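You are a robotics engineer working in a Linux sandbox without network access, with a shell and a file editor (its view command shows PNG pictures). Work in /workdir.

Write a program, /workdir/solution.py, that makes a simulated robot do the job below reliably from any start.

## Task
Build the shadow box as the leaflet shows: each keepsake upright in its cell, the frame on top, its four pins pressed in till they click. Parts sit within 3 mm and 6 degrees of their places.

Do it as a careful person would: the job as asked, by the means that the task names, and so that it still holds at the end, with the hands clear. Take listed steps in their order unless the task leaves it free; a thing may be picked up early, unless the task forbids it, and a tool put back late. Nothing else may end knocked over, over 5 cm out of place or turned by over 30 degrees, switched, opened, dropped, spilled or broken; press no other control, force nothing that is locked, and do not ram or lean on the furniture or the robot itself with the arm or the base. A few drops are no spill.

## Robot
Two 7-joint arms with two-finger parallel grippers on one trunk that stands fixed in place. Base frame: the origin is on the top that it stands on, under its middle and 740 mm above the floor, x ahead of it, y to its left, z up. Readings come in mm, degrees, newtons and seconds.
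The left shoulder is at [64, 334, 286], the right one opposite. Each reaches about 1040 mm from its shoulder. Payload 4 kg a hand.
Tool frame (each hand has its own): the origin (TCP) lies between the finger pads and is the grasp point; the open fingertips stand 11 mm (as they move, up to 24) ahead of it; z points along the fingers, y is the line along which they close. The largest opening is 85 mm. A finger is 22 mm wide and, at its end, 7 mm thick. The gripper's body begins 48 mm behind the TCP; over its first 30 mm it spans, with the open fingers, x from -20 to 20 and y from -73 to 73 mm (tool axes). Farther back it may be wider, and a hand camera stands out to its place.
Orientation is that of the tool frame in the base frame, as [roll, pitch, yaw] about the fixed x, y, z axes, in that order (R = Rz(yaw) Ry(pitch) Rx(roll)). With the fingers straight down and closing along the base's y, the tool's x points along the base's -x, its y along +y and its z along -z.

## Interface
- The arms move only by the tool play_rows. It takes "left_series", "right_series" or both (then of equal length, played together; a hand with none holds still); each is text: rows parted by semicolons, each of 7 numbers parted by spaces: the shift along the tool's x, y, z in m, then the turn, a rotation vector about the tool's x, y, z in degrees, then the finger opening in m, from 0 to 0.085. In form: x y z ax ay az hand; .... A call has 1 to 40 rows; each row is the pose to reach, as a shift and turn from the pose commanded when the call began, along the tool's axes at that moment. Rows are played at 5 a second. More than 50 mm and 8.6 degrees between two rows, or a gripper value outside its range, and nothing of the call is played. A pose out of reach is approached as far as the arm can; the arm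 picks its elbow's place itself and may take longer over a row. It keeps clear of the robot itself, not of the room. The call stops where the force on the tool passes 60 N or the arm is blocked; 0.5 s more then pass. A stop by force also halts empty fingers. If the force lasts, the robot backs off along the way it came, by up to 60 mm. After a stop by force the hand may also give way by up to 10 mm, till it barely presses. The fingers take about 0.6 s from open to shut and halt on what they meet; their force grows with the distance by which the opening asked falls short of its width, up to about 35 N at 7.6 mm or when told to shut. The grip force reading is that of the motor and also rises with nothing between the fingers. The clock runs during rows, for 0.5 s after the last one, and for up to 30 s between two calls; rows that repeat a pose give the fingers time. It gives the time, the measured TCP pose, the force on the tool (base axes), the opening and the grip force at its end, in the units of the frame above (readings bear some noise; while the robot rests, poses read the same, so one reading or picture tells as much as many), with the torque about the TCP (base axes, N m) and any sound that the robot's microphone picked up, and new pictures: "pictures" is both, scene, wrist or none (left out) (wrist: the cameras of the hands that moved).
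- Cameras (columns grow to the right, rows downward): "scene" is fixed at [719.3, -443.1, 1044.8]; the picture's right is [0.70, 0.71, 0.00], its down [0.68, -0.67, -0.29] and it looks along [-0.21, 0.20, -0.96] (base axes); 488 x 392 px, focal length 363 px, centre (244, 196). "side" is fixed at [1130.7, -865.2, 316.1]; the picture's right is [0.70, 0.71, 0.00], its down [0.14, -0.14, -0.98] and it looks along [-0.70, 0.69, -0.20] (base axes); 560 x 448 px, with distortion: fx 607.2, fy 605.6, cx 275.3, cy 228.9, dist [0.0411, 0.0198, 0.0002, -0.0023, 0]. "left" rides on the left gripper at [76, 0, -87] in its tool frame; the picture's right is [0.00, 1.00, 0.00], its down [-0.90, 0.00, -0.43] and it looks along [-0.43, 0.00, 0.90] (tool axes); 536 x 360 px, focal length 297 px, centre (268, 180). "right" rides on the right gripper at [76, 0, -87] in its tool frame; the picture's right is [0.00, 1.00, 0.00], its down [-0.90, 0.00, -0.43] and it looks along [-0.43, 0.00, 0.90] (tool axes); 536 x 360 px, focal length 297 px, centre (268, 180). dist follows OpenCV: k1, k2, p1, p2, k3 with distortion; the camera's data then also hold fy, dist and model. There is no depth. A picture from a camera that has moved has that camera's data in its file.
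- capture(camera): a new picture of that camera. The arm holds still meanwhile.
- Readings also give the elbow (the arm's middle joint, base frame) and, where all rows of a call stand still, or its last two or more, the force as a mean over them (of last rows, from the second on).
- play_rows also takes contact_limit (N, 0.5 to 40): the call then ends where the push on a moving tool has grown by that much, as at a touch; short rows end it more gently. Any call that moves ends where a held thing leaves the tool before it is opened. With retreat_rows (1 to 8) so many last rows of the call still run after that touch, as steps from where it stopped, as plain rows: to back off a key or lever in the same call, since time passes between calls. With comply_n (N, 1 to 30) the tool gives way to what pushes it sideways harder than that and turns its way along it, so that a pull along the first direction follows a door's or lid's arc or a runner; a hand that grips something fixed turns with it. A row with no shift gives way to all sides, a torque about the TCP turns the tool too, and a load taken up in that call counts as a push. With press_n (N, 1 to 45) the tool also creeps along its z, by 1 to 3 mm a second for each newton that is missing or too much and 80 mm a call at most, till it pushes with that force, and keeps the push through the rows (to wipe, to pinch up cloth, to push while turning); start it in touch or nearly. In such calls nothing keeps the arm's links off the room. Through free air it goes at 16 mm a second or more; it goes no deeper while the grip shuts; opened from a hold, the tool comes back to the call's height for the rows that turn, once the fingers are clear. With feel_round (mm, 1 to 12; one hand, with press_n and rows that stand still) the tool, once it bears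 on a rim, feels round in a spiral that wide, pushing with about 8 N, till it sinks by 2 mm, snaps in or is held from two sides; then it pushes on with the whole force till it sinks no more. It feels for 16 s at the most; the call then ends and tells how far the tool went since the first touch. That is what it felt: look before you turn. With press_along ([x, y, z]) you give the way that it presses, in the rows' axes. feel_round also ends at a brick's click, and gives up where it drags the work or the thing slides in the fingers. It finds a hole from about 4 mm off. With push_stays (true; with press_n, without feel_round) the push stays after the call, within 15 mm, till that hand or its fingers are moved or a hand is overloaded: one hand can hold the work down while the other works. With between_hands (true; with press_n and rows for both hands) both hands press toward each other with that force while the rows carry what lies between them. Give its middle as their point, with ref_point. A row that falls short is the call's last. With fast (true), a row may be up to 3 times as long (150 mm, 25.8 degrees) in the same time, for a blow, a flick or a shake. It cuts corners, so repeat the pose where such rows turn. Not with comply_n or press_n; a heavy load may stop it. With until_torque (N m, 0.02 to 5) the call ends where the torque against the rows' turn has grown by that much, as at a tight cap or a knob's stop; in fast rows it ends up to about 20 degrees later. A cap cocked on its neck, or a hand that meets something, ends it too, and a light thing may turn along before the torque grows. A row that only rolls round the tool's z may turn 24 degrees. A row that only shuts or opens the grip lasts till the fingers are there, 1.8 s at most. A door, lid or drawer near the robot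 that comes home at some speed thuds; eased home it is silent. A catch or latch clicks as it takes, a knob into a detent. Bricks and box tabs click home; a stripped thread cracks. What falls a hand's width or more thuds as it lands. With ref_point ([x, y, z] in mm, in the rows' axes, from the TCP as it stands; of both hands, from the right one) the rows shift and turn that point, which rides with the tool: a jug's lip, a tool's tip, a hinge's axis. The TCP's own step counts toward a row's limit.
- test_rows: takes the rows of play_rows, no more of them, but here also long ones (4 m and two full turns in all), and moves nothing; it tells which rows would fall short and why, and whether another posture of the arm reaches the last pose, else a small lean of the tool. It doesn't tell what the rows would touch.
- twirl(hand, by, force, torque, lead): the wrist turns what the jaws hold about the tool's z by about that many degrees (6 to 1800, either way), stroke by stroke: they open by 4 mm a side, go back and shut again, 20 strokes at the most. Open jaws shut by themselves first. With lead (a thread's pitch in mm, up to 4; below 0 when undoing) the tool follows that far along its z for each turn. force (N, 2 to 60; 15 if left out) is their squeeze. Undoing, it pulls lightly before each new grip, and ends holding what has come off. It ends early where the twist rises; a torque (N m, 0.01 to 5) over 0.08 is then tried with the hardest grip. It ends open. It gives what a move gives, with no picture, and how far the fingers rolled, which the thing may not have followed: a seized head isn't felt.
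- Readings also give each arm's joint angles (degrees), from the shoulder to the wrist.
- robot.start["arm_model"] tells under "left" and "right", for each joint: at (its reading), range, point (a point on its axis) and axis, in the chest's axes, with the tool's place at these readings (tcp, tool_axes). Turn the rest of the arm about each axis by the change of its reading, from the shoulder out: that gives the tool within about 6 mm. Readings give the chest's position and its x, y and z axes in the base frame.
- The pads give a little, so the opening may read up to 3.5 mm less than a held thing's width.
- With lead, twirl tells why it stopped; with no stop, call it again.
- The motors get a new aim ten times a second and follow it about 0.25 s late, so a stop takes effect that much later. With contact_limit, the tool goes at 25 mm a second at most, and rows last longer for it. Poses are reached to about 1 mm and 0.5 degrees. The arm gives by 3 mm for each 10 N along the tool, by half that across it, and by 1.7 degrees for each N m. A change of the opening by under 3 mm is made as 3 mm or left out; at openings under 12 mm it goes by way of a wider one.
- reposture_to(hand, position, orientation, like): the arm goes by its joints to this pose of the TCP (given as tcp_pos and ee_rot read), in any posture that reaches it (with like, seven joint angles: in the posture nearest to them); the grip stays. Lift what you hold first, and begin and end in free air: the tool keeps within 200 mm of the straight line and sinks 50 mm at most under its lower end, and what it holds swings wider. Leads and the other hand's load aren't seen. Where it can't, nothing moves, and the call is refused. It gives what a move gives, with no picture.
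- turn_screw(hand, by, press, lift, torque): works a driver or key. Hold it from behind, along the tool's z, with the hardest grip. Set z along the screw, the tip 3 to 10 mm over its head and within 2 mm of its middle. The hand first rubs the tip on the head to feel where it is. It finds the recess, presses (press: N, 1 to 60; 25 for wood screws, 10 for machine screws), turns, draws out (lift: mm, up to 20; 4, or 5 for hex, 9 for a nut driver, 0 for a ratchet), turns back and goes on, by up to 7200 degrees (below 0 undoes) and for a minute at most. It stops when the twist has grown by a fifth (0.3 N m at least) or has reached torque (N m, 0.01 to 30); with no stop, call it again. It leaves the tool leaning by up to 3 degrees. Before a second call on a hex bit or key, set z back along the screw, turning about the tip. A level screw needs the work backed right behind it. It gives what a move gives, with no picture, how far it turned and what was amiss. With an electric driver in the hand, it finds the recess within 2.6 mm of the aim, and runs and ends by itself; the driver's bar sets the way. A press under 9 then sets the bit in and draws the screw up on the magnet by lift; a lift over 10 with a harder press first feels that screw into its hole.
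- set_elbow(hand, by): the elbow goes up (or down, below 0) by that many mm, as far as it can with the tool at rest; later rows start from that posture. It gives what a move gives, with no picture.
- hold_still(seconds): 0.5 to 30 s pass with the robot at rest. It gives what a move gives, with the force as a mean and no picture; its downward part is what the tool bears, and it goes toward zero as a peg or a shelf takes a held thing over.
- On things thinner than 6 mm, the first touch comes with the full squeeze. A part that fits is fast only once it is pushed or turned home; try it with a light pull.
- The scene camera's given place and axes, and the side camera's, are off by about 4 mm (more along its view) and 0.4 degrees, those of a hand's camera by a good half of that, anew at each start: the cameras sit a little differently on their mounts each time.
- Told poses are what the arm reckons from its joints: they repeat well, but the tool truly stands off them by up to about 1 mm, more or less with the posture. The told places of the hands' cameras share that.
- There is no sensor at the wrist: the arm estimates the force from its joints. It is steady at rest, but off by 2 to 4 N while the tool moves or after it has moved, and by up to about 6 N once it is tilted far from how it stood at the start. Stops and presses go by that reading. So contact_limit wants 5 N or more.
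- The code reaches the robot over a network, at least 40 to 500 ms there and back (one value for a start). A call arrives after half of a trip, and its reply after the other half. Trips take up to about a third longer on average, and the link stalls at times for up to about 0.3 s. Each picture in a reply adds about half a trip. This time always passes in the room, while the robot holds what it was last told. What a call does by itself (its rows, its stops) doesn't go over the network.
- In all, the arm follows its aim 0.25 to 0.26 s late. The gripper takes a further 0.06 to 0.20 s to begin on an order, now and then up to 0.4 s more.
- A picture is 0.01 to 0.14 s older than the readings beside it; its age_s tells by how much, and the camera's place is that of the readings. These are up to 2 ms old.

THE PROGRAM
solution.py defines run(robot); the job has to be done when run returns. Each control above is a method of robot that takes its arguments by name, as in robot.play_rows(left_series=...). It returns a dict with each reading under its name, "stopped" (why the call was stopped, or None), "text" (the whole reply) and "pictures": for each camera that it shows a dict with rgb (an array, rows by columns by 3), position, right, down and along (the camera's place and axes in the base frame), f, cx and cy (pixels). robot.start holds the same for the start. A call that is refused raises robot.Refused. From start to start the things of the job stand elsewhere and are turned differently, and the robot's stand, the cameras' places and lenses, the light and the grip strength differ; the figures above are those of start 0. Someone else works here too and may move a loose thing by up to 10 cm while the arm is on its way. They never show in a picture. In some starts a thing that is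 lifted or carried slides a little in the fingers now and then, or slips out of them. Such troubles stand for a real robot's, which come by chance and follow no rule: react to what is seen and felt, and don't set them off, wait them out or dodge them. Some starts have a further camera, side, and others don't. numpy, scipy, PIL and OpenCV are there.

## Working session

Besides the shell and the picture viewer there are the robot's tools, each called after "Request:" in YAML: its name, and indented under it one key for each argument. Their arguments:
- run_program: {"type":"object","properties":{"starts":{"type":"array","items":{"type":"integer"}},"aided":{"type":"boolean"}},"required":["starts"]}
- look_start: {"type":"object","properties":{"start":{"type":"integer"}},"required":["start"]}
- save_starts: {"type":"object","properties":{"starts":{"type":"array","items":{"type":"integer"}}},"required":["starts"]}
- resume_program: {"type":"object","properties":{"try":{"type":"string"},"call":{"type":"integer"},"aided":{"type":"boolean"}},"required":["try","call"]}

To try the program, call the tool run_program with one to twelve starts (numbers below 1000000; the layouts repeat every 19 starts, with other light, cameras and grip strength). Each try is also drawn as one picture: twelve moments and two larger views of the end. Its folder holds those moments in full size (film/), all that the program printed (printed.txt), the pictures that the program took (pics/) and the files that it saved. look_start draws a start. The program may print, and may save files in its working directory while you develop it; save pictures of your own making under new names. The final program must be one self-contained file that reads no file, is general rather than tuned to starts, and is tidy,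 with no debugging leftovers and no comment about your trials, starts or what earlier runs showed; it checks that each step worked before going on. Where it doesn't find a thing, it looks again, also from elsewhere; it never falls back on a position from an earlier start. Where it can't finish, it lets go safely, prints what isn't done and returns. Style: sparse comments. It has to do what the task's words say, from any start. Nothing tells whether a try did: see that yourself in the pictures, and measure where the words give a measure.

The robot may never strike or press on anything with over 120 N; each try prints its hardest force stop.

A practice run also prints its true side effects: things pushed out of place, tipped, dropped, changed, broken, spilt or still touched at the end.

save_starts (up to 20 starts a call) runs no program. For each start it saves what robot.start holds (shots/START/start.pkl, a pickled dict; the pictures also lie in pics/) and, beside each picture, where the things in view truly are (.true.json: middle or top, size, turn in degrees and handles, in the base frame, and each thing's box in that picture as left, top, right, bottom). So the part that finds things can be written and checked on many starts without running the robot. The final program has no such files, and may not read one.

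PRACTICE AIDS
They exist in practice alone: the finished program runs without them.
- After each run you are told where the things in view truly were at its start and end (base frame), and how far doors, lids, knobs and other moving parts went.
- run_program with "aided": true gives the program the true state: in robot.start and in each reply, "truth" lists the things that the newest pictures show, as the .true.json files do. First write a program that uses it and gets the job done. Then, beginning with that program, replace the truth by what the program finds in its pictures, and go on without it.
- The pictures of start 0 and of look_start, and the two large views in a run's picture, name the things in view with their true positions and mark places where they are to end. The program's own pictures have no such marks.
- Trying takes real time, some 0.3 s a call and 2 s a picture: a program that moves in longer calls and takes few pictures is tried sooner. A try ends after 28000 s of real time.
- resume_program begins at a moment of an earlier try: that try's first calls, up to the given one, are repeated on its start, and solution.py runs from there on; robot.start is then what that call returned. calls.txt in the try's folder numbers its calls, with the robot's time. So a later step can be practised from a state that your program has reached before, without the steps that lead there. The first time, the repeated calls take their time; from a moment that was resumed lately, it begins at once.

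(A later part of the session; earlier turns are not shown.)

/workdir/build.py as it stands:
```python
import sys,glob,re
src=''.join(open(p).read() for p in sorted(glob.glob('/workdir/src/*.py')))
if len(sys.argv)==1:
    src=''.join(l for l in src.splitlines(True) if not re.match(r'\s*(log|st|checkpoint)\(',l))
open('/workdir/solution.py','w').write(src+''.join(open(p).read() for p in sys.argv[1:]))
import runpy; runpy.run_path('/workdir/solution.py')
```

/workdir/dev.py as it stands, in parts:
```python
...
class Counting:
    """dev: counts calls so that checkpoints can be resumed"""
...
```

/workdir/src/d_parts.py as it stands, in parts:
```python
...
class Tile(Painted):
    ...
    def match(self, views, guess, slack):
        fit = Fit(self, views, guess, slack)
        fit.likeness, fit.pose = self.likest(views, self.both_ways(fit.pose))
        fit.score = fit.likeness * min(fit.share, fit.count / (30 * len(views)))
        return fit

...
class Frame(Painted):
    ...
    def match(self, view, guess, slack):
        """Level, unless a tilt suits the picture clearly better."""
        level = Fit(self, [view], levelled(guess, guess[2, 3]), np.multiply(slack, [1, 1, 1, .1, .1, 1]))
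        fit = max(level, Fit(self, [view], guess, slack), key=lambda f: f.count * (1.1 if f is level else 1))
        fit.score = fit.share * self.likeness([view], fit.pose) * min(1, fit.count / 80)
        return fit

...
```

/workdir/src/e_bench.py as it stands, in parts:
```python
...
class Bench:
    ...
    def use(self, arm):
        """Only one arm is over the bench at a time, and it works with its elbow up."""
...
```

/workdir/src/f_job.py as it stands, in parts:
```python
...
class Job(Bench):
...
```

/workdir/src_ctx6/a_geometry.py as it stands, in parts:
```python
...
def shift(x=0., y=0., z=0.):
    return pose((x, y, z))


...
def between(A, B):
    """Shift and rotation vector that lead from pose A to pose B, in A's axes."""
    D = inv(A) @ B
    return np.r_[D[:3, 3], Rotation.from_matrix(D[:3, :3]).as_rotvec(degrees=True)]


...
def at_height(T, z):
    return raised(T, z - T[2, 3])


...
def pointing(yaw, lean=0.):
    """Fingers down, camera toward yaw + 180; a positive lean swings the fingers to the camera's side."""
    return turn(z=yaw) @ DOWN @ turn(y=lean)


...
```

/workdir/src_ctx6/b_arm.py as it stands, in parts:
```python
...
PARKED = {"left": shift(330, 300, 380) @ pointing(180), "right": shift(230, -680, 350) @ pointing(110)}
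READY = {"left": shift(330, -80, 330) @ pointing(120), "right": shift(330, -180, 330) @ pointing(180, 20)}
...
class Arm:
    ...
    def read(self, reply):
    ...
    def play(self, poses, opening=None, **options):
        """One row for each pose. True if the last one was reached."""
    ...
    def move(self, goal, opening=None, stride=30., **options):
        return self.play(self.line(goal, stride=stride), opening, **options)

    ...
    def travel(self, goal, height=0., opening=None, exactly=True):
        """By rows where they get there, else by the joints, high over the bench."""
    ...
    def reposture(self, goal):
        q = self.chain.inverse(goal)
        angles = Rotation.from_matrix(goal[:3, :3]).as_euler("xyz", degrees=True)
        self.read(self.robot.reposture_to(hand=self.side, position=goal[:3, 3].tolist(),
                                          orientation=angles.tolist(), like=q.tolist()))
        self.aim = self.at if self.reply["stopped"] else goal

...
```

```bash
cd /workdir && cp -r src src_ctx7 && cat > t16.py <<'E'
import sys,re,glob
import numpy as np
# print calls where q3 changes a lot
for d in sorted(glob.glob('/workdir/runs/'+sys.argv[1]+'*')):
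    last={}
    print('==',d.split('/')[-1])
    for l in open(d+'/trace.txt'):
        m=re.match(r'(\d+) ([\d.]+) (\w+) at \[(.*?)\] rot \[(.*?)\] q \[(.*?)\]',l)
        if not m: continue
        n,t,s=m.group(1,2,3); p=np.array(m.group(4).split(),float); r=np.array(m.group(5).split(','),float); q=np.array(m.group(6).split(),float)
        if s in last and abs(q[2]-last[s][1][2])>float(sys.argv[2]):
            print(n,s[0],last[s][0].round().astype(int),'->',p.round().astype(int),last[s][1].round().astype(int),'->',q.round().astype(int),'LEANT' if 'leant' in l else '')
        last[s]=(p,q)
E
python3 t16.py 043_start3 15; python3 t16.py 043_start8 15; python3 t16.py 043_start18 15
```

```text
== 043_start3
3 r [ 385 -383  308] -> [ 330 -180  330] [108 -44  69 104  40  94 138] -> [ 41 -11   0 115  15  62 -47] 
17 r [ 330 -181  330] -> [ 231 -681  350] [ 39 -12  -3 116  14  61 -47] -> [ 62 -22 107  88  20  86 -26] 
18 l [330 300 380] -> [330 -80 330] [ 8 -6  1 98  0 87 -6] -> [ 42  27 -25  69  11  86  -5] 
23 l [ 479 -217  175] -> [ 477 -230  157] [ 45  53 -20  51  18  68  -9] -> [ 52  56  -3  46   3  71 -82] 
25 l [ 477 -230  157] -> [ 491 -219  157] [ 52  56  -3  46   3  71 -82] -> [ 41  59 -33  45  30  74  68] 
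27 l [ 491 -219  157] -> [ 488 -223  139] [ 41  59 -33  45  30  74  68] -> [ 46  65 -17  31  10  84 -21] 
30 l [329 -80 330] -> [330 300 381] [ 40  27 -28  70  13  86  -7] -> [ 3 -6 -2 98  0 88 -6] 
31 r [ 231 -681  350] -> [ 330 -180  329] [ 62 -22 107  88  20  86 -26] -> [ 37 -11  -4 116  14  61 -47] 
32 r [ 330 -180  329] -> [ 457 -244  192] [ 37 -11  -4 116  14  61 -47] -> [ 22  12  12 119  -5  34   5] 
36 r [ 470 -244  174] -> [ 498 -248  159] [ 23  18  14 114  -7  39   7] -> [ 6 28 -7 99  4 53 78] 
38 r [ 498 -248  159] -> [ 493 -229  159] [ 6 28 -7 99  4 53 78] -> [ 37  30  35 100 -21  56 -61] 
40 r [ 493 -229  159] -> [ 508 -232  140] [ 37  30  35 100 -21  56 -61] -> [21 40 10 83 -2 72 21] 
51 r [ 754 -310   71] -> [ 513 -157   92] [  8  52  11  74 -15  35   9] -> [ 47  33  27 116 -14  17 -20] 
59 r [ 503 -204   80] -> [ 505 -205   74] [ 38  32  22 122 -13  10 -15] -> [ 58  41  41 115  -8  22 -25] 
60 r [ 505 -205   74] -> [ 505 -211   70] [ 58  41  41 115  -8  22 -25] -> [ 36  33  20 122 -12   9 -15] 
72 r [ 500 -204   77] -> [ 505 -217   72] [ 38  32  21 123 -11   8 -17] -> [  0  32 -14 128 -10  -4  -9] 
73 r [ 505 -217   72] -> [ 506 -213   66] [  0  32 -14 128 -10  -4  -9] -> [ 36  34  20 123 -13   6 -14] 
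78 r [ 506 -211   80] -> [ 748 -290  142] [ 38  32  22 123 -13   9 -15] -> [ 3 64 -8 31 10 86 83] 
95 r [ 496 -255   80] -> [ 499 -255   74] [ 28  30  18 126 -13   7  -8] -> [ 53  38  40 121  -9  15 -18] 
96 r [ 499 -255   74] -> [ 499 -262   69] [ 53  38  40 121  -9  15 -18] -> [ 24  31  15 126 -12   4  -8] 
101 r [ 499 -263   80] -> [ 748 -290  142] [ 24  29  15 126 -11   6  -8] -> [  2  64 -11  30  12  87  82] 
103 r [ 748 -290  142] -> [ 742 -277   72] [  2  64 -11  30  12  87  82] -> [ 8 51  6 76 -6 33  0] 
110 r [ 740 -277   72] -> [ 588 -253   92] [ 8 51  6 77 -6 33  0] -> [-23  48 -34  89   7  46  78] 
124 r [ 521 -246   80] -> [ 747 -289  142] [-26  44 -36 104   7  36  77] -> [  0  65 -21  30  22  87  80] 
126 r [ 747 -289  142] -> [ 742 -244   73] [  0  65 -21  30  22  87  80] -> [  8  51  -1  75   6  34 -12] 
133 r [ 741 -244   72] -> [ 400 -231   91] [  8  51  -1  75   6  34 -12] -> [-37  38 -51 125  21  26  59] 
148 r [ 330 -180  329] -> [ 231 -680  350] [-41 -26 -52 115 -18  62  -6] -> [-62  10   2  87   0  83  -5] 
149 l [330 300 381] -> [328 -80 330] [ 3 -6 -2 98  0 88 -6] -> [ 40  28 -29  69  13  86  -7] 
179 l [330 -80 331] -> [330 300 380] [ 31  31 -46  69  22  88 -14] -> [-18  -6 -21  98  -2  87  -3] 
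180 r [ 231 -680  350] -> [ 330 -181  330] [-62  10   2  87   0  83  -5] -> [-40 -25 -52 114 -17  62  -7] 
182 r [ 330 -181  330] -> [ 331 -126   75] [-40 -25 -52 114 -17  62  -7] -> [ -97  -52 -102  124  -62   60  -60] 
197 r [ 490 -129   71] -> [ 329 -180  329] [-111  -69 -104   87  -47   74  -82] -> [-35 -23 -50 115 -14  61 -11] 
198 r [ 329 -180  329] -> [ 229 -681  350] [-35 -23 -50 115 -14  61 -11] -> [-56  11  11  87  -2  83  -3] 
199 l [330 300 380] -> [330 -80 331] [-18  -6 -21  98  -2  87  -3] -> [ 31  32 -47  68  23  89 -14] 
202 l [330 -80 331] -> [ 160 -276   73] [ 31  32 -47  68  23  89 -14] -> [  76   42   -4  103  -14    5 -158] 
208 l [ 161 -278   55] -> [ 556 -179   83] [  74   44   -6  103  -14    3 -156] -> [  15   68  -37   58   -8   51 -111] 
215 l [ 554 -182   80] -> [ 505 -216   70] [  23   61  -27   63   -4   44 -117] -> [ 57  69  -9  36  29  77 -97] 
218 l [ 505 -216   70] -> [ 111 -130   74] [ 57  69  -9  36  29  77 -97] -> [ 63  43 -35 100  34  48 -69] 
227 l [ 108 -130   54] -> [ 430 -223   84] [ 73  44 -28 102  44  48 -78] -> [ 36  59 -44  71  50  54   7] 
253 l [330 -80 330] -> [332 300 380] [ 29  33 -52  69  25  89 -16] -> [-23  -5 -26  98  -2  87  -2] 
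254 r [ 229 -681  350] -> [ 331 -181  329] [-56  11  11  87  -2  83  -3] -> [-34 -22 -50 114 -12  61 -13] 
267 r [ 330 -181  330] -> [ 330 -180  330] [-34 -22 -50 114 -12  61 -13] -> [ 38 -11  -3 115  14  61 -46] 
272 r [ 330 -180  330] -> [ 230 -680  349] [ 39 -11  -2 116  15  61 -47] -> [ 62 -22 107  88  20  86 -26] 
273 l [332 300 380] -> [331 -79 330] [-23  -5 -26  98  -2  87  -2] -> [ 29  33 -52  68  26  90 -16] 
274 l [331 -79 330] -> [260 -61 310] [ 29  33 -52  68  26  90 -16] -> [ -2  22 -76 100  17  56  13] 
277 l [260 -61 310] -> [330 -81 330] [ -2  22 -76 100  17  56  13] -> [ 29  33 -51  69  25  89 -16] 
278 l [330 -81 330] -> [330 300 380] [ 29  33 -51  69  25  89 -16] -> [-25  -6 -27  98  -2  88  -2] 
279 r [ 230 -680  349] -> [ 330 -182  330] [ 62 -22 107  88  20  86 -26] -> [ 39 -11  -2 116  14  61 -47] 
299 r [ 550 -176   69] -> [ 330 -181  331] [  30   48    4   82   18   60 -128] -> [ 23 -12 -14 115  10  60 -42] 
300 r [ 330 -181  331] -> [ 230 -680  350] [ 23 -12 -14 115  10  60 -42] -> [-17  16  63  88 -14  85  10] 
301 l [330 300 380] -> [330 -79 331] [-25  -6 -27  98  -2  88  -2] -> [ 28  34 -53  69  26  90 -17] 
319 l [329 -80 330] -> [330 300 380] [ 28  34 -54  69  27  90 -17] -> [-29  -6 -30  98  -3  87  -1] 
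320 r [ 230 -680  350] -> [ 330 -181  330] [-17  16  63  88 -14  85  10] -> [ 23 -12 -15 115  10  60 -41] 
335 r [ 486 -278   81] -> [ 458 -229   69] [  4  37  -2 101   0  49 -11] -> [ 51  37  31 116   4  29 -89] 
338 r [ 458 -229   69] -> [ 160 -200   69] [ 51  37  31 116   4  29 -89] -> [ 60  33 -15 134  23  46  -6] 
351 r [ 547 -282   80] -> [ 545 -337   70] [17 47 -5 86 31 64 47] -> [-33  48 -33  94   5  47  96] 
353 r [ 545 -337   70] -> [ 750 -180  330] [-33  48 -33  94   5  47  96] -> [ 14  44  -1  40   5  76 -15] 
380 r [180 -75  43] -> [ 201 -116   59] [  71   39  -10  119   25   46 -161] -> [ 24  43 -46 122  33  51 -38] 
388 r [ 331 -179  326] -> [170 -83  43] [-10 -14 -39 115   1  59 -30] -> [  89   38   14  122    6   41 -142] 
391 r [170 -83  43] -> [ 190 -127   57] [  89   38   14  122    6   41 -142] -> [ 44  34 -18 125  13  42 -14] 
397 r [ 189 -126   50] -> [ 578 -336   88] [ 44  33 -17 128  15  36 -15] -> [-50  91 -62  58  -2  86 113] 
405 r [ 578 -336  118] -> [ 577 -315  117] [-51  85 -62  62  -2  83 112] -> [  0  39  -3  87   3  54 -28] 
410 r [ 576 -317  111] -> [ 331 -179  329] [  0  40  -2  87   2  54 -28] -> [ 18 -11 -19 115  10  60 -41] 
411 r [ 331 -179  329] -> [ 233 -678  354] [ 18 -11 -19 115  10  60 -41] -> [-23  13  52  88 -10  84   5] 
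412 l [330 300 380] -> [330 -81 329] [-29  -6 -30  98  -3  87  -1] -> [ 29  34 -53  68  26  90 -17] 
414 l [330 -81 329] -> [296 -39  22] [ 29  34 -53  68  26  90 -17] -> [  61   46  -14  106   46   44 -140] 
417 l [296 -39  22] -> [342 -12  55] [  61   46  -14  106   46   44 -140] -> [ 18  54 -57 104  56  58  15] 
424 l [330 -79 330] -> [330 300 380] [ 28  34 -55  69  27  90 -18] -> [-32  -6 -33  98  -3  88   0] 
425 r [ 233 -678  354] -> [ 331 -177  330] [-23  13  52  88 -10  84   5] -> [ 13 -11 -23 114   8  60 -40] 
430 r [ 330 -180  330] -> [ 231 -679  352] [ 13 -12 -23 115   8  60 -39] -> [-23  13  52  88 -10  84   6] 
431 l [330 300 380] -> [331 -79 330] [-32  -6 -33  98  -3  88   0] -> [ 27  35 -57  69  29  90 -19] 
433 l [331 -79 330] -> [296 -41  22] [ 27  35 -57  69  29  90 -19] -> [  60   46  -17  106   48   45 -141] 
436 l [296 -41  22] -> [335 -14 126] [  60   46  -17  106   48   45 -141] -> [ -1  50 -72 110  51  49   6] LEANT
442 l [312 -29 198] -> [331 -80 331] [ -2  46 -80 104  41  59  12] -> [ 26  37 -62  68  32  92 -21] LEANT
444 r [ 231 -679  352] -> [ 331 -181  331] [-23  13  52  88 -10  84   6] -> [ 13 -12 -22 115   8  60 -38] 
449 r [ 330 -180  330] -> [ 230 -679  349] [ 13 -12 -23 115   8  60 -38] -> [-24  14  53  88 -11  84   6] 
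450 l [330 300 381] -> [330 -81 330] [-51  -8 -48  97  -6  88   3] -> [ 26  38 -63  68  33  93 -22] 
452 l [330 -80 330] -> [330 -81 331] [ 25  37 -64  68  33  92 -22] -> [56 25 -1 70  0 85  3] 
454 l [330 -81 331] -> [297 -40  23] [56 25 -1 70  0 85  3] -> [  86   46   23  107    6   33 -105] 
459 l [297 -40  23] -> [346  -5  56] [  86   46   23  107    6   33 -105] -> [ 12  44 -37 112  18  27  60] 
464 l [330 -80 330] -> [330 300 380] [ 40  28 -28  69  12  86  -6] -> [ 4 -6 -2 98  0 87 -6] 
465 r [ 230 -679  349] -> [ 330 -181  330] [-24  14  53  88 -11  84   6] -> [ 15 -12 -21 115   9  60 -39] 
470 r [ 330 -180  330] -> [ 232 -679  350] [ 15 -12 -22 115   9  60 -40] -> [-22  14  54  88 -11  84   7] 
471 l [330 300 380] -> [330 -79 330] [ 4 -6 -2 98  0 87 -6] -> [ 40  28 -28  69  13  86  -6] 
473 l [330 -79 330] -> [285 -35  22] [ 40  28 -28  69  13  86  -6] -> [  76   44    5  109   28   35 -126] 
476 l [285 -35  22] -> [331  -6  55] [  76   44    5  109   28   35 -126] -> [ 16  46 -46 111  41  37  32] 
== 043_start8
3 r [ 459 -596  284] -> [ 330 -180  330] [ -15   26   29   80  -12   77 -135] -> [ 38 -11  -3 116  14  61 -47] 
17 r [ 330 -180  330] -> [ 230 -680  348] [ 39 -11  -2 116  14  61 -47] -> [ 61 -21 107  89  20  85 -25] 
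18 l [330 300 380] -> [331 -80 330] [10 -6  3 98  0 87 -7] -> [ 41  28 -26  69  12  86  -6] 
23 l [ 486 -184  175] -> [ 495 -208  159] [ 42  50 -20  58  17  65  -9] -> [ 50  64  -3  27   3  89 -81] 
25 l [ 495 -208  159] -> [ 509 -199  158] [ 50  64  -3  27   3  89 -81] -> [ 46  66 -21  25  19  91  76] 
30 l [330 -80 330] -> [330 299 380] [ 45  26 -19  70   8  85  -3] -> [12 -6  5 98  1 88 -7] 
31 r [ 230 -680  348] -> [ 330 -180  330] [ 61 -21 107  89  20  85 -25] -> [ 37 -11  -4 115  14  61 -46] 
36 r [ 474 -213  171] -> [ 502 -214  155] [ 24  19  11 112  -6  39   6] -> [  8  30 -10  97   6  53  75] 
38 r [ 502 -214  155] -> [ 497 -197  156] [  8  30 -10  97   6  53  75] -> [ 38  32  33  98 -20  56 -62] 
40 r [ 497 -197  156] -> [ 511 -199  136] [ 38  32  33  98 -20  56 -62] -> [22 42  6 80  0 73 18] 
44 r [ 738 -276  142] -> [ 744 -298   72] [ 4 62 -7 35  9 84 82] -> [  8  51  10  76 -12  34   7] 
59 r [ 503 -173   80] -> [ 507 -174   73] [ 39  32  19 121 -10  10 -15] -> [ 60  41  38 114  -5  20 -25] 
60 r [ 507 -174   73] -> [ 508 -179   68] [ 60  41  38 114  -5  20 -25] -> [ 37  34  18 121  -9   8 -15] 
65 r [ 507 -181   80] -> [ 738 -277  142] [ 37  32  18 120  -9  10 -15] -> [  3  62 -11  35  12  84  81] 
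67 r [ 738 -277  142] -> [ 744 -332   72] [  3  62 -11  35  12  84  81] -> [ 2 51  4 76 -7 33  6] 
82 r [ 502 -225   78] -> [ 506 -223   74] [ 28  30  14 124 -10   7  -8] -> [ 53  38  36 119  -2  15 -21] 
83 r [ 506 -223   74] -> [ 506 -230   69] [ 53  38  36 119  -2  15 -21] -> [ 25  32  12 124  -5   5 -12] 
88 r [ 506 -230   80] -> [ 738 -277  141] [ 26  30  12 124  -5   7 -11] -> [  2  62 -15  35  16  84  79] 
90 r [ 738 -277  141] -> [ 731 -266   72] [  2  62 -15  35  16  84  79] -> [ 8 50  3 78 -2 32 -3] 
97 r [ 731 -266   72] -> [ 593 -210   92] [ 8 50  3 78 -2 32 -3] -> [-20  51 -39  85  12  49  75] 
111 r [ 528 -210   80] -> [ 738 -276  142] [-23  46 -40 101  13  38  74] -> [  0  64 -25  34  25  86  77] 
113 r [ 738 -276  142] -> [ 730 -232   72] [  0  64 -25  34  25  86  77] -> [  8  50  -3  78  10  32 -15] 
120 r [ 730 -233   72] -> [ 406 -209   92] [  8  50  -3  78  10  32 -15] -> [-36  41 -55 122  26  30  57] 
135 r [ 329 -180  329] -> [ 231 -680  349] [-40 -25 -52 115 -17  62  -7] -> [-62  10   3  87  -1  83  -5] 
136 l [330 299 380] -> [329 -82 329] [12 -6  5 98  1 88 -7] -> [ 44  27 -21  69   9  86  -4] 
178 l [330 -80 330] -> [331 299 380] [ 31  32 -46  69  22  88 -14] -> [-18  -5 -21  98  -2  87  -3] 
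179 r [ 231 -680  349] -> [ 330 -179  330] [-62  10   3  87  -1  83  -5] -> [-39 -25 -52 114 -16  62  -8] 
181 r [ 330 -179  330] -> [ 332 -125   74] [-39 -25 -52 114 -16  62  -8] -> [ -98  -51 -104  124  -61   60  -61] 
196 r [ 492 -100   71] -> [ 330 -180  330] [-110  -70 -104   82  -47   77  -86] -> [-34 -22 -49 114 -13  61 -12] 
197 r [ 330 -180  330] -> [ 230 -680  351] [-34 -22 -49 114 -13  61 -12] -> [-55  10  12  87  -2  83  -3] 
198 l [331 299 380] -> [331 -80 328] [-18  -5 -21  98  -2  87  -3] -> [ 31  32 -47  69  23  89 -14] 
200 l [331 -80 328] -> [ 161 -319   73] [ 31  32 -47  69  23  89 -14] -> [ 56  65 -32  56  -1  63 -91] 
216 l [ 553 -146   80] -> [ 505 -179   70] [  25   55  -18   72  -13   38 -115] -> [ 57  62  -2  50  23  69 -96] 
220 l [ 505 -179   70] -> [ 125 -122   73] [ 57  62  -2  50  23  69 -96] -> [ 66  40 -24 102  23  43 -82] 
226 l [ 127 -122   57] -> [ 435 -199   85] [ 66  41 -23 104  24  39 -82] -> [  60   49    7   76   -4   41 -144] 
233 l [ 431 -208   87] -> [ 423 -203   83] [  60   45    6   86   -2   26 -143] -> [ 36  52 -41  93  81  40  97] 
237 l [ 428 -194   74] -> [ 429 -195   58] [ 28  58 -52  86  68  46 166] -> [ 27  80 -84  67  82  83 175] 
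== 043_start18
3 r [ 427 -448  262] -> [ 330 -180  330] [  12   15   38  101  -10   68 -151] -> [ 42 -11   0 116  15  62 -48] 
17 r [ 330 -180  329] -> [ 231 -681  348] [ 39 -11  -2 116  14  61 -47] -> [ 62 -21 106  88  20  86 -26] 
18 l [330 300 380] -> [330 -80 330] [ 6 -6  0 98  0 87 -6] -> [ 41  27 -26  69  12  86  -6] 
23 l [ 485 -223  179] -> [ 483 -235  162] [ 46  54 -19  47  17  71  -8] -> [ 52  57  -3  42   3  73 -82] 
25 l [ 483 -235  162] -> [ 497 -225  161] [ 52  57  -3  42   3  73 -82] -> [ 42  60 -31  42  28  75  70] 
30 l [330 -79 331] -> [330 299 380] [ 40  28 -29  70  13  86  -7] -> [ 3 -6 -3 98  0 87 -6] 
31 r [ 231 -681  348] -> [ 330 -181  330] [ 62 -21 106  88  20  86 -26] -> [ 37 -11  -4 116  14  61 -46] 
32 r [ 330 -181  330] -> [ 464 -251  192] [ 37 -11  -4 116  14  61 -46] -> [ 22  13  13 118  -6  34   6] 
36 r [ 475 -251  172] -> [ 501 -255  155] [ 23  19  16 113  -8  39   9] -> [ 6 28 -6 99  3 52 78] 
38 r [ 501 -255  155] -> [ 500 -238  155] [ 6 28 -6 99  3 52 78] -> [ 36  31  36 100 -22  55 -61] 
40 r [ 500 -238  155] -> [ 512 -240  136] [ 36  31  36 100 -22  55 -61] -> [20 41 10 82 -2 72 20] 
51 r [ 755 -346   71] -> [ 425 -270   92] [  2  52   9  73 -15  36  15] -> [ 65  42  59 119 -25  39 -72] 
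65 r [ 480 -257   80] -> [ 746 -291  142] [ 59  47  55 109 -26  43 -73] -> [ 5 63  2 32  2 86 86] 
74 r [ 754 -312   71] -> [ 583 -235   91] [  9  52  15  74 -21  36  16] -> [ 51  55  56  86 -28  57 -74] 
88 r [ 531 -245   80] -> [ 745 -291  142] [ 56  52  56  98 -27  50 -73] -> [ 5 63  4 33  0 85 86] 
97 r [ 742 -279   72] -> [ 488 -152   92] [ 14  51  18  77 -23  35  14] -> [  3  53 -35  77  22  77 153] 
111 r [ 503 -214   80] -> [ 744 -291  141] [ -7  56 -41  78  29  78 155] -> [  1  64 -16  31  17  86  81] 
113 r [ 744 -291  141] -> [ 741 -246   73] [  1  64 -16  31  17  86  81] -> [ 9 51  2 76  0 34 -5] 
128 r [ 500 -268   78] -> [ 505 -266   73] [  3  29  -4 126   0   4   6] -> [ 39  34  28 126  -1   4  -3] 
129 r [ 505 -266   73] -> [ 506 -271   71] [ 39  34  28 126  -1   4  -3] -> [  2  31  -4 125   2   4   5] 
139 r [ 499 -265   77] -> [ 508 -277   73] [  4  29  -4 127   1   2   4] -> [-30  38 -32 123  -3   7  19] 
140 r [ 508 -277   73] -> [ 507 -271   68] [-30  38 -32 123  -3   7  19] -> [  2  31  -5 126  -5   1  12] 
146 r [ 507 -271   80] -> [ 255 -201   70] [  2  29  -4 126  -5   3  12] -> [-12  33 -49 136  33  31  98] 
152 r [ 256 -200   52] -> [ 471 -313   82] [ -8  36 -44 137  37  28  96] -> [-31  32 -28 128 -15   9  36] 
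155 r [ 468 -311   75] -> [ 468 -310   57] [-32  33 -30 132 -15   0  36] -> [  5  31   4 126 -15  10  27] 
159 r [ 468 -310   79] -> [ 440 -355   70] [  8  27   7 126 -17  15  29] -> [-41  35 -28 124 -11  20  87] 
162 r [ 440 -355   70] -> [473 -61  73] [-41  35 -28 124 -11  20  87] -> [35 41  3 94 -2 47 16] 
171 r [474 -61  49] -> [ 447 -253   86] [34 43  2 96 -2 41 17] -> [ 36  28  21 124   2  20  -6] 
174 r [ 446 -250   77] -> [ 448 -250   59] [ 37  28  22 128   2  13  -8] -> [ 14  32   5 118  -7  26   8] 
178 r [ 448 -251   80] -> [ 427 -206   69] [ 15  29   5 118  -6  30   7] -> [ 65  40  44 119 -12  30 -78] 
181 r [ 330 -180  329] -> [ 229 -680  348] [ 95 -17  39 117  30  68 -66] -> [ 63 -46  74  88  44 103 -54] 
182 l [330 299 380] -> [331 -79 330] [ 3 -6 -3 98  0 87 -6] -> [ 40  28 -29  69  13  86  -7] 
184 l [331 -79 330] -> [ 183 -317   74] [ 40  28 -29  69  13  86  -7] -> [ 70  64 -14  45   4  75 -74] 
200 l [331 -80 329] -> [330 300 380] [ 38  28 -32  69  15  86  -8] -> [-1 -6 -6 98 -1 87 -5] 
201 r [ 229 -680  348] -> [ 330 -181  329] [ 63 -46  74  88  44 103 -54] -> [ 80 -14  29 117  25  65 -60] 
210 r [ 160 -103   54] -> [ 500 -302   83] [ 72  28  18 136 -30  28 -10] -> [ 29  38  52 125 -80  47 -89] 
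219 r [ 536 -251   69] -> [ 330 -180  330] [  46   59   55   83  -30   70 -110] -> [ 86 -16  33 117  27  66 -62] 
220 r [ 330 -180  330] -> [ 229 -681  350] [ 86 -16  33 117  27  66 -62] -> [ 63 -46  73  88  45 104 -54] 
221 l [330 300 380] -> [330 -80 331] [-1 -6 -6 98 -1 87 -5] -> [ 37  29 -34  69  16  87  -9] 
229 l [ 333 -273   58] -> [ 487 -239   85] [ 47  58 -34  70  32  47   5] -> [ 60  56   2  64  20  46 -84] 
238 l [ 444 -240   69] -> [331 -80 331] [ 64  58   0  60  22  55 -76] -> [ 41  27 -26  69  11  86  -5] 
239 l [331 -80 331] -> [330 299 380] [ 41  27 -26  69  11  86  -5] -> [ 6 -6  0 98  0 87 -6] 
240 r [ 229 -681  350] -> [ 330 -181  329] [ 63 -46  73  88  45 104 -54] -> [ 82 -14  30 116  25  66 -60] 
251 r [ 482 -178   70] -> [ 483 -178   52] [ 40  34  16 116  10  22 -25] -> [ 19  38  -1 108   1  32  -9] 
255 r [ 483 -178   80] -> [ 438 -154   69] [ 18  34  -1 107   1  36  -9] -> [ 61  35  31 122   3  19 -69] 
258 r [ 438 -154   69] -> [ 255 -281   74] [ 61  35  31 122   3  19 -69] -> [ 12  28   4 132  -7  41  -2] 
264 r [ 256 -281   56] -> [ 557 -276   86] [ 13  31   4 132  -7  37  -2] -> [  3  47 -16  82  24  65  76] 
271 r [ 554 -277   80] -> [ 554 -335   69] [12 42 -9 95 33 50 61] -> [-31  49 -31  92   4  47  96] 
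274 r [ 554 -335   69] -> [ 337 -167   75] [-31  49 -31  92   4  47  96] -> [ 52  27  28 129 -25  30 -90] 
280 r [ 335 -166   56] -> [ 546 -222   86] [ 53  30  27 131 -27  24 -90] -> [ 10  47 -15  81  21  66  70] 
290 r [ 330 -181  330] -> [ 231 -681  349] [ -9 -15 -38 115   1  59 -30] -> [-38  11  32  87  -6  83   1] 
291 l [330 299 380] -> [330 -81 330] [ 6 -6  0 98  0 87 -6] -> [ 41  28 -26  69  12  86  -6] 
293 l [330 -81 330] -> [ 172 -216   68] [ 41  28 -26  69  12  86  -6] -> [  77   48   -4   80    4   53 -105] 
299 l [ 172 -216   51] -> [ 534 -161   80] [  78   50   -3   80    5   52 -105] -> [ 24  72 -56  45  39  75 110] 
309 l [329 -81 330] -> [329 300 380] [ 34  30 -40  69  19  87 -12] -> [ -9  -6 -13  98  -1  87  -4] 
310 r [ 231 -681  349] -> [ 330 -181  330] [-38  11  32  87  -6  83   1] -> [ -8 -14 -36 115   1  59 -30] 
323 r [742 -56  58] -> [ 558 -257   84] [ 15  63 -25  56  37  51 -42] -> [  18   42   -1   92   25   51 -114] 
335 r [ 331 -180  330] -> [ 231 -680  350] [ 22 -11 -15 115  10  61 -42] -> [-18  15  61  88 -13  84   9] 
336 l [329 300 380] -> [330 -81 330] [ -9  -6 -13  98  -1  87  -4] -> [ 35  30 -38  69  18  87 -10] 
338 l [330 -81 330] -> [260 -57  30] [ 35  30 -38  69  18  87 -10] -> [ 16  59 -55 106  40  41  64] 
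341 l [260 -57  30] -> [212 -83  62] [ 16  59 -55 106  40  41  64] -> [ 47  42 -33 105  29  42  -4] 
352 l [330 -80 329] -> [330 300 379] [ 39  28 -30  70  14  86  -7] -> [ 2 -6 -4 99 -1 87 -5] 
353 r [ 231 -680  350] -> [ 331 -178  330] [-18  15  61  88 -13  84   9] -> [ 21 -11 -17 115  10  60 -42] 
358 r [286 -87  41] -> [ 316 -135   62] [  56   37  -10  121   39   39 -159] -> [  2  43 -40 114  22  48 -54] 
366 r [ 331 -180  328] -> [280 -90  40] [-19 -16 -44 114  -3  59 -24] -> [ -80  -51 -121  122  -38   39  -79] 
368 r [280 -90  40] -> [ 332 -178  326] [ -80  -51 -121  122  -38   39  -79] -> [-16 -14 -43 114  -1  59 -27] 
369 r [ 332 -178  326] -> [ 330 -180  330] [-16 -14 -43 114  -1  59 -27] -> [ 40 -11  -2 116  15  61 -47] 
377 r [ 303 -136   50] -> [ 602 -322   91] [ 30  35  -1 119 -11  39 -20] -> [-37  89 -40  41 -22 102 123] 
385 r [ 601 -322  120] -> [ 598 -301  120] [-38  84 -41  46 -22 100 122] -> [ 11  41  13  83 -10  57 -12] 
391 r [ 599 -303  114] -> [264  11  23] [ 10  42  13  83 -10  56 -12] -> [ 22  44 -31 123   6  13  70] 
394 r [264  11  23] -> [240  65  55] [ 22  44 -31 123   6  13  70] -> [63 44 -9 94 13 56 10] 
400 r [240  65  42] -> [ 445 -358   96] [64 46 -9 93 14 56 10] -> [-59  79 -45  80 -10  84 130] 
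417 r [ 443 -360  120] -> [ 439 -338  120] [-59  76 -46  81 -11  85 127] -> [  24   27   35  116  -22   44 -113] 
422 r [ 438 -338  113] -> [ 329 -180  330] [  24   28   35  116  -24   42 -112] -> [ 57 -12  11 116  19  62 -52] 
423 r [ 329 -180  330] -> [ 229 -681  349] [ 57 -12  11 116  19  62 -52] -> [ 60 -30  92  88  30  91 -36] 
424 l [330 300 379] -> [330 -81 330] [ 2 -6 -4 99 -1 87 -5] -> [ 40  28 -30  69  14  86  -7] 
426 l [330 -81 330] -> [  63 -184   22] [ 40  28 -30  69  14  86  -7] -> [  97   46   -6  102   45   34 -109] 
439 l [ 293 -218   81] -> [330 -79 330] [ 61  51 -16  72  19  58 -81] -> [ 36  29 -36  70  17  86 -10] 
440 l [330 -79 330] -> [330 300 381] [ 36  29 -36  70  17  86 -10] -> [ -5  -6 -10  98  -1  88  -4] 
441 r [ 229 -681  349] -> [ 330 -179  328] [ 60 -30  92  88  30  91 -36] -> [ 54 -11   9 116  18  62 -52] 
451 r [ 300 -169   30] -> [ 309 -219   63] [  58   38   14  124   10   34 -145] -> [  8  31 -14 125   3  37 -24] 
457 r [ 309 -219   50] -> [ 568 -140   95] [  9  34 -13 125   3  36 -24] -> [-21  94 -63  42  -2  99 113] 
465 r [ 568 -140  120] -> [ 558 -122  119] [-22  90 -63  44  -3  98 111] -> [ 10  43 -22  82  18  58  26] 
471 r [ 557 -122  113] -> [348 -62  22] [ 10  44 -22  82  18  57  26] -> [ -1  49 -42 118  26  24  67] 
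474 r [ 329 -180  330] -> [ 232 -680  350] [-21 -17 -44 115  -5  60 -22] -> [-45  11  24  87  -5  83  -1] 
475 l [330 300 381] -> [330 -80 330] [ -5  -6 -10  98  -1  88  -4] -> [ 37  29 -35  69  16  87  -9] 
483 l [324 -18  40] -> [ 299 -219   46] [ 29  45 -36 107  39  41  22] -> [ 60  55 -12  70  10  57 -73] 
487 l [ 298 -218   80] -> [330 -79 330] [ 60  52 -12  68  10  61 -72] -> [ 40  28 -28  70  12  86  -6] 
488 l [330 -79 330] -> [331 300 380] [ 40  28 -28  70  12  86  -6] -> [ 3 -6 -2 99  0 87 -6] 
489 r [ 232 -680  350] -> [ 330 -179  330] [-45  11  24  87  -5  83  -1] -> [-20 -16 -44 114  -4  60 -24] 
491 r [ 330 -179  330] -> [ 300 -169   30] [-20 -16 -44 114  -4  60 -24] -> [ -94  -55 -117  122  -43   47  -87] 
493 r [ 300 -169   30] -> [ 330 -181  329] [ -94  -55 -117  122  -43   47  -87] -> [-18 -16 -43 115  -3  59 -24] 
494 r [ 330 -181  329] -> [ 330 -180  330] [-18 -16 -43 115  -3  59 -24] -> [ 38 -11  -3 116  14  61 -46] 
502 r [ 310 -217   50] -> [ 410 -174   95] [ 24  33   8 125 -14  38  -5] -> [-32  75 -36  87 -21  79 139] 
510 r [ 409 -174  120] -> [ 398 -156  120] [-32  72 -37  88 -22  80 136] -> [ 12  26 -21 114  14  42 101] 
```

```bash
cd /workdir && grep -h -o "leant on[^']*" runs/043*/trace.txt | sort | uniq -c | sort -rn | head; grep -l "crack" runs/*/trace.txt; grep -h "crack" runs/04*/trace.txt | cut -c1-260; cat runs/043_start4/printed.txt | tail -20
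```

```text
      3 leant on something, up to 7 N
      3 leant on something, up to 47 N
      3 leant on something, up to 10 N
      2 leant on something, up to 45 N
      2 leant on something, up to 14 N
      2 leant on something, up to 12 N
      1 leant on something, up to 9 N
      1 leant on something, up to 8 N
      1 leant on something, up to 65 N
      1 leant on something, up to 63 N
runs/034_start6/trace.txt
runs/040_start6/trace.txt
runs/042_start24/trace.txt
runs/042_start25/trace.txt
runs/042_start8/trace.txt
runs/043_start4/trace.txt
305 578.1 right at [ 194.8 -160.8   40.9] rot [-174.9, 17.4, 90.0] q [ 19.4  49.2 -56.6 131.2  52.5  53.8 -27.5] F [ 1.1 -1.  -0.1] w 21.8 ['heard: crack']
40 71.8 right at [ 120.1 -191.9   45.3] rot [172.1, 17.6, 33.9] q [ 59.8  30.4  -4.2 142.3   0.8  26.5 -29.5] F [ 0.3 -1.2 -1.2] w 21.2 ['heard: crack']
34 61.9 right at [ 192.1 -161.1   44.6] rot [179.8, 17.7, 90.0] q [ 55.6  32.1 -10.1 134.6  24.7  32.4   2. ] F [-0.5 -1.  -1.7] w 21.6 ['heard: crack', 'stopped in row 3 (right hand): the held thing left the tool; the commanded pose is now the measured one']
40 69.7 right at [ 138.1 -230.2   37.5] rot [179.6, 27.6, 64.4] q [ 52.8  36.6  -7.9 140.   13.2  32.   -8.9] F [0.9 1.8 1.3] w 21.5 ['heard: crack']
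165 361.2 right at [502.6 -99.4  32.1] rot [179.9, 0.2, -88.5] q [ 59.7  57.3  57.   96.5 -55.7  59.  -71.3] F [-1.2  1.4  0.7] w 26.0 ['heard: crack']
the star: it does not go into its cell
the star: it is no longer where it was
the spool: it slipped out of the fingers
the spool: it is no longer where it was
the spool: it is no longer where it was
The shadow box is built.
```

```bash
cd /workdir && cat > exp.py <<'E'

def run(robot):
    job = Job(Counting(robot))
    job.left.move(at_height(job.left.aim, 380))
    job.left.reposture(PARKED["left"])
    job.right.reposture(READY["right"])
    def show(a, n):
        print(n, a.reply['time'], a.q, 'elbow', a.reply[a.side + '_elbow'], 'err', between(a.aim, a.at), 'F', a.force)
    def elbow(a):
        r = job.robot.set_elbow(hand=a.side, by=300)
        a.read(r)
        print('   ', [l for l in r['text'].split('\n') if not l.startswith(('left_', 'right_', 'chest'))], r['stopped'])
        show(a, 'set')
        a.play([a.aim] * 2)
        show(a, 'held')
    a = job.right
    for T in [shift(590, -230, 150) @ pointing(270, 20), shift(400, -230, 150) @ pointing(300, 20), READY['right'], shift(330, -125, 150) @ pointing(120, 10), shift(578, -336, 140) @ pointing(270, 70)]:
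        a.travel(T, 150)
        show(a, 'went')
        elbow(a)
    job.use(job.left)
    a = job.left
    for T in [shift(296, -41, 120) @ pointing(30, 20), shift(335, -14, 120) @ pointing(220, 20), shift(430, -200, 150) @ pointing(200, 20), READY['left'], shift(330, 230, 380) @ pointing(180)]:
        a.travel(T, 150)
        show(a, 'went')
        elbow(a)
    job.robot.capture(camera='scene')
E
python3 build.py dev.py exp.py
```

```text
(no output)
```

Request:
run_program:
  starts: [0]

```text
start 0: the program ran to its end; ended at 90 s after 37 calls; force stops 0; side effects: none; picture: runs/044_start0/film.png
truly, at the start (base frame, mm): keepsake case middle [508.0, -192.0, 18.0], turned 0.0 degrees; lighthouse tile middle [239.0, -167.0, 19.0], turned -72.0 degrees; star tile middle [349.0, -108.0, 17.0], turned -5.0 degrees; boat tile middle [150.0, -320.0, 17.0], turned 105.0 degrees; compass tile middle [163.0, -128.0, 17.0], turned -1.0 degrees; heart tile middle [333.0, -282.0, 18.0], turned 2.0 degrees; bottle tile middle [196.0, 47.0, 10.0], turned -98.0 degrees; house tile middle [242.0, -296.0, 18.0], turned -141.0 degrees; photo tile middle [333.0, -205.0, 17.0], turned -3.0 degrees; spool tile middle [130.0, -228.0, 20.0], turned -99.0 degrees; long divider middle [746.0, -340.0, 17.0], turned 0.0 degrees; short divider middle [746.0, -274.0, 17.0], turned 0.0 degrees; long divider middle [746.0, -307.0, 17.0], turned 0.0 degrees; short divider middle [746.0, -241.0, 17.0], turned 0.0 degrees; glazed frame middle [737.0, -95.0, 20.0], turned -7.0 degrees; corner pin middle [142.0, -74.0, 15.0], turned 168.0 degrees
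truly, at the end (base frame, mm): keepsake case middle [508.0, -192.0, 18.0], turned 0.0 degrees; lighthouse tile middle [239.0, -167.0, 19.0], turned -72.0 degrees; star tile middle [349.0, -108.0, 17.0], turned -5.0 degrees; boat tile middle [150.0, -320.0, 17.0], turned 105.0 degrees; compass tile middle [163.0, -128.0, 17.0], turned -1.0 degrees; heart tile middle [333.0, -282.0, 18.0], turned 2.0 degrees; bottle tile middle [196.0, 47.0, 10.0], turned -98.0 degrees; house tile middle [242.0, -296.0, 18.0], turned -141.0 degrees; photo tile middle [333.0, -205.0, 17.0], turned -3.0 degrees; spool tile middle [130.0, -228.0, 20.0], turned -99.0 degrees; long divider middle [746.0, -340.0, 17.0], turned 0.0 degrees; short divider middle [746.0, -274.0, 17.0], turned 0.0 degrees; long divider middle [746.0, -307.0, 17.0], turned 0.0 degrees; short divider middle [746.0, -241.0, 17.0], turned 0.0 degrees; glazed frame middle [737.0, -95.0, 20.0], turned -7.0 degrees; corner pin middle [142.0, -74.0, 15.0], turned 168.0 degrees
.0] err [ 0.48  0.37  0.1  -0.02  0.23 -0.14] F [-0.5  0.3 -0.8]
    ['time: 64.6', 'left hand out of reach, approached as far as the arm can: row 1'] None
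set 64.6 [ 31.2  35.9 -19.1 100.7 -11.4  50.1 110.3] elbow [272.9, 208.0, 627.8] err [ 0.43  0.32 -0.03 -0.02  0.23 -0.14] F [ 0.2  0.5 -1. ]
held 65.6 [ 31.1  35.9 -19.1 100.7 -11.3  50.1 110.2] elbow [272.9, 208.0, 627.8] err [ 0.27  0.35  0.02 -0.02  0.23 -0.14] F [ 0.2  0.5 -0.9]
went 72.5 [ 96.2  41.4  49.7 102.9 -13.7  49.8 -85.3] elbow [37.0, 49.0, 598.0] err [ 0.08  0.   -0.21 -0.12 -0.07 -0.07] F [2.4 0.  0.4]
    ['time: 74.5', 'left hand out of reach, approached as far as the arm can: row 1'] None
set 74.5 [  75.7   34.3   16.5  102.1   13.6   49.6 -110.9] elbow [124.0, 99.9, 633.0] err [ 0.02  0.14 -0.02 -0.12 -0.07 -0.07] F [ 1.3 -0.3  1.1]
held 75.5 [  75.7   34.3   16.6  102.1   13.5   49.5 -110.9] elbow [124.0, 99.9, 633.0] err [-0.09  0.08  0.05 -0.12 -0.07 -0.07] F [ 1.4 -0.2  1.1]
went 77.6 [ 68.4  52.2   9.9  57.2  12.7  69.2 -86.9] elbow [187.9, 22.0, 543.1] err [ 0.23  0.06  0.48  0.25 -0.15 -0.07] F [1.4 0.1 0.4]
    ['time: 78.5', 'left hand out of reach, approached as far as the arm can: row 1'] None
set 78.5 [ 68.4  52.1   9.9  57.4  12.7  69.  -87. ] elbow [187.1, 23.0, 543.9] err [-0.02  0.01 -0.03  0.15 -0.15 -0.07] F [1.4 0.  0.5]
held 79.4 [ 68.4  52.1   9.9  57.4  12.7  69.  -87. ] elbow [187.1, 23.0, 543.9] err [ 0.1  -0.04  0.01  0.15 -0.15 -0.07] F [1.3 0.  0.4]
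went 82.6 [ 46.7  25.9 -16.9  69.8   7.6  85.1  -2.5] elbow [189.1, 201.0, 665.1] err [-0.08  0.3  -0.23  0.22  0.15  0.07] F [0.9 0.7 0.1]
    ['time: 83.5', 'left hand out of reach, approached as far as the arm can: row 1'] None
set 83.5 [ 46.7  26.1 -16.9  69.6   7.6  85.2  -2.6] elbow [190.2, 200.2, 665.1] err [ 0.32  0.19  0.28  0.23  0.05 -0.03] F [0.8 0.7 0.1]
held 84.5 [ 46.7  26.1 -16.9  69.7   7.6  85.2  -2.6] elbow [190.2, 200.2, 665.1] err [ 0.32  0.19  0.28  0.23  0.05 -0.03] F [0.8 0.7 0.1]
went 87.6 [ 21.8  -3.4   1.4  96.3   0.3  87.1 -20.4] elbow [39.0, 343.9, 706.1] err [ 0.83  0.45 -0.08  0.15  0.07 -0.  ] F [ 1.4  0.  -1.2]
    ['time: 88.5', 'left hand out of reach, approached as far as the arm can: row 1'] None
set 88.5 [ 21.8  -3.5   1.4  96.4   0.3  87.  -20.4] elbow [39.0, 343.9, 706.1] err [ 0.73  0.55 -0.18  0.15  0.07 -0.  ] F [ 1.4  0.2 -1.2]
held 90.2 [ 21.7  -3.6   1.4  96.5   0.3  87.  -20.3] elbow [38.2, 344.8, 706.0] err [ 0.13 -0.45 -0.37  0.15  0.07 -0.  ] F [ 1.3  0.1 -1.3]
```

```bash
cd /workdir && head -42 runs/044_start0/printed.txt | cut -c1-200
```

```text
went 18.0 [ -2.4  39.4  -2.8  83.6 -21.5  59.  101.8] elbow [326.1, -346.8, 611.0] err [-0.05  0.23  0.14 -0.    0.08 -0.  ] F [-0.7  1.2  0.5]
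    ['time: 18.8', 'right hand out of reach, approached as far as the arm can: row 1'] None
set 18.8 [ -2.4  39.3  -2.7  83.8 -21.6  58.8 101.7] elbow [326.0, -345.8, 612.1] err [-0.11 -0.07  0.01 -0.17 -0.03  0.19] F [-0.7  1.5  0.2]
held 19.8 [ -2.4  39.3  -2.7  83.8 -21.6  58.8 101.7] elbow [326.0, -345.8, 612.1] err [-0.11 -0.07  0.01 -0.17 -0.03  0.19] F [-0.8  1.7  0.3]
went 21.6 [ -7.5  25.1 -11.1 111.8 -16.6  53.6 127.9] elbow [235.0, -358.9, 667.0] err [-0.08 -0.44  0.21 -0.33 -0.    0.07] F [0.6 0.4 0.9]
    ['time: 22.4', 'right hand out of reach, approached as far as the arm can: row 1'] None
set 22.4 [ -7.1  25.3 -11.  111.3 -16.2  54.1 127.5] elbow [237.1, -357.9, 666.8] err [ 0.24  0.02 -0.1   0.11  0.   -0.02] F [2.  0.9 1.9]
held 23.4 [ -7.1  25.3 -11.  111.3 -16.2  54.1 127.5] elbow [237.1, -357.9, 666.8] err [ 0.24  0.02 -0.1   0.11  0.   -0.02] F [2.  1.  1.9]
went 28.0 [ 13.3 -11.8 -22.2 114.9   8.1  60.  -38.8] elbow [-25.1, -356.1, 696.8] err [ 0.31  0.23 -0.21  0.   -0.07  0.  ] F [ 0.8  0.6 -0.6]
    ['time: 28.9', 'right hand out of reach, approached as far as the arm can: row 1'] None
set 28.9 [ 13.3 -11.7 -22.1 114.9   8.1  60.  -38.6] elbow [-24.1, -356.0, 696.8] err [ 0.31 -0.07  0.11  0.03 -0.07 -0.09] F [ 0.8  0.7 -0.6]
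held 29.8 [ 13.3 -11.7 -22.1 114.9   8.1  60.  -38.6] elbow [-24.1, -356.0, 696.8] err [ 0.31 -0.07  0.11  0.03 -0.07 -0.09] F [ 1.1  0.8 -0.6]
went 32.4 [  26.2   21.4  -25.3  117.1   24.3   50.  -126.9] elbow [198.1, -268.9, 677.9] err [-0.21 -0.41  0.57 -0.29  0.08 -0.07] F [0.7 1.2 1. ]
    ['time: 33.3', 'right hand out of reach, approached as far as the arm can: row 1'] None
set 33.3 [  26.    21.1  -25.4  117.3   24.2   49.9 -126.7] elbow [197.0, -269.9, 679.1] err [ 0.33  0.29 -0.14 -0.15  0.08 -0.27] F [0.8 1.8 0. ]
held 34.3 [  26.    21.1  -25.4  117.3   24.2   49.9 -126.7] elbow [197.0, -269.9, 679.1] err [ 0.33  0.29 -0.14 -0.15  0.08 -0.27] F [0.8 1.8 0. ]
went 40.8 [-58.   97.4 -93.1  70.3  28.6  79.   85.5] elbow [270.9, -691.1, 237.9] err [ 0.39 -0.22  0.42  0.15 -0.   -0.03] F [0.8 2.4 0.3]
    ['time: 44.4', 'right hand out of reach, approached as far as the arm can: row 1'] None
set 44.4 [-37.1  65.1 -14.7  71.5 -44.8  87.9 136.9] elbow [361.0, -564.0, 465.1] err [ 0.58 -0.22  0.35  0.15 -0.1  -0.03] F [ 0.   1.7 -0.9]
held 45.4 [-37.1  65.1 -14.8  71.4 -44.7  87.9 136.8] elbow [360.1, -564.0, 464.1] err [ 0.48 -0.22  0.38  0.15 -0.1  -0.03] F [ 0.1  1.7 -1.1]
went 62.6 [ 12.8  45.5 -50.9 100.   17.4  51.   84.1] elbow [351.1, 272.0, 584.0] err [ 0.48  0.37  0.1  -0.02  0.23 -0.14] F [-0.5  0.3 -0.8]
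    ['time: 64.6', 'left hand out of reach, approached as far as the arm can: row 1'] None
set 64.6 [ 31.2  35.9 -19.1 100.7 -11.4  50.1 110.3] elbow [272.9, 208.0, 627.8] err [ 0.43  0.32 -0.03 -0.02  0.23 -0.14] F [ 0.2  0.5 -1. ]
held 65.6 [ 31.1  35.9 -19.1 100.7 -11.3  50.1 110.2] elbow [272.9, 208.0, 627.8] err [ 0.27  0.35  0.02 -0.02  0.23 -0.14] F [ 0.2  0.5 -0.9]
went 72.5 [ 96.2  41.4  49.7 102.9 -13.7  49.8 -85.3] elbow [37.0, 49.0, 598.0] err [ 0.08  0.   -0.21 -0.12 -0.07 -0.07] F [2.4 0.  0.4]
    ['time: 74.5', 'left hand out of reach, approached as far as the arm can: row 1'] None
set 74.5 [  75.7   34.3   16.5  102.1   13.6   49.6 -110.9] elbow [124.0, 99.9, 633.0] err [ 0.02  0.14 -0.02 -0.12 -0.07 -0.07] F [ 1.3 -0.3  1.1]
held 75.5 [  75.7   34.3   16.6  102.1   13.5   49.5 -110.9] elbow [124.0, 99.9, 633.0] err [-0.09  0.08  0.05 -0.12 -0.07 -0.07] F [ 1.4 -0.2  1.1]
went 77.6 [ 68.4  52.2   9.9  57.2  12.7  69.2 -86.9] elbow [187.9, 22.0, 543.1] err [ 0.23  0.06  0.48  0.25 -0.15 -0.07] F [1.4 0.1 0.4]
    ['time: 78.5', 'left hand out of reach, approached as far as the arm can: row 1'] None
set 78.5 [ 68.4  52.1   9.9  57.4  12.7  69.  -87. ] elbow [187.1, 23.0, 543.9] err [-0.02  0.01 -0.03  0.15 -0.15 -0.07] F [1.4 0.  0.5]
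held 79.4 [ 68.4  52.1   9.9  57.4  12.7  69.  -87. ] elbow [187.1, 23.0, 543.9] err [ 0.1  -0.04  0.01  0.15 -0.15 -0.07] F [1.3 0.  0.4]
went 82.6 [ 46.7  25.9 -16.9  69.8   7.6  85.1  -2.5] elbow [189.1, 201.0, 665.1] err [-0.08  0.3  -0.23  0.22  0.15  0.07] F [0.9 0.7 0.1]
    ['time: 83.5', 'left hand out of reach, approached as far as the arm can: row 1'] None
set 83.5 [ 46.7  26.1 -16.9  69.6   7.6  85.2  -2.6] elbow [190.2, 200.2, 665.1] err [ 0.32  0.19  0.28  0.23  0.05 -0.03] F [0.8 0.7 0.1]
held 84.5 [ 46.7  26.1 -16.9  69.7   7.6  85.2  -2.6] elbow [190.2, 200.2, 665.1] err [ 0.32  0.19  0.28  0.23  0.05 -0.03] F [0.8 0.7 0.1]
went 87.6 [ 21.8  -3.4   1.4  96.3   0.3  87.1 -20.4] elbow [39.0, 343.9, 706.1] err [ 0.83  0.45 -0.08  0.15  0.07 -0.  ] F [ 1.4  0.  -1.2]
    ['time: 88.5', 'left hand out of reach, approached as far as the arm can: row 1'] None
set 88.5 [ 21.8  -3.5   1.4  96.4   0.3  87.  -20.4] elbow [39.0, 343.9, 706.1] err [ 0.73  0.55 -0.18  0.15  0.07 -0.  ] F [ 1.4  0.2 -1.2]
held 90.2 [ 21.7  -3.6   1.4  96.5   0.3  87.  -20.3] elbow [38.2, 344.8, 706.0] err [ 0.13 -0.45 -0.37  0.15  0.07 -0.  ] F [ 1.3  0.1 -1.3]
```

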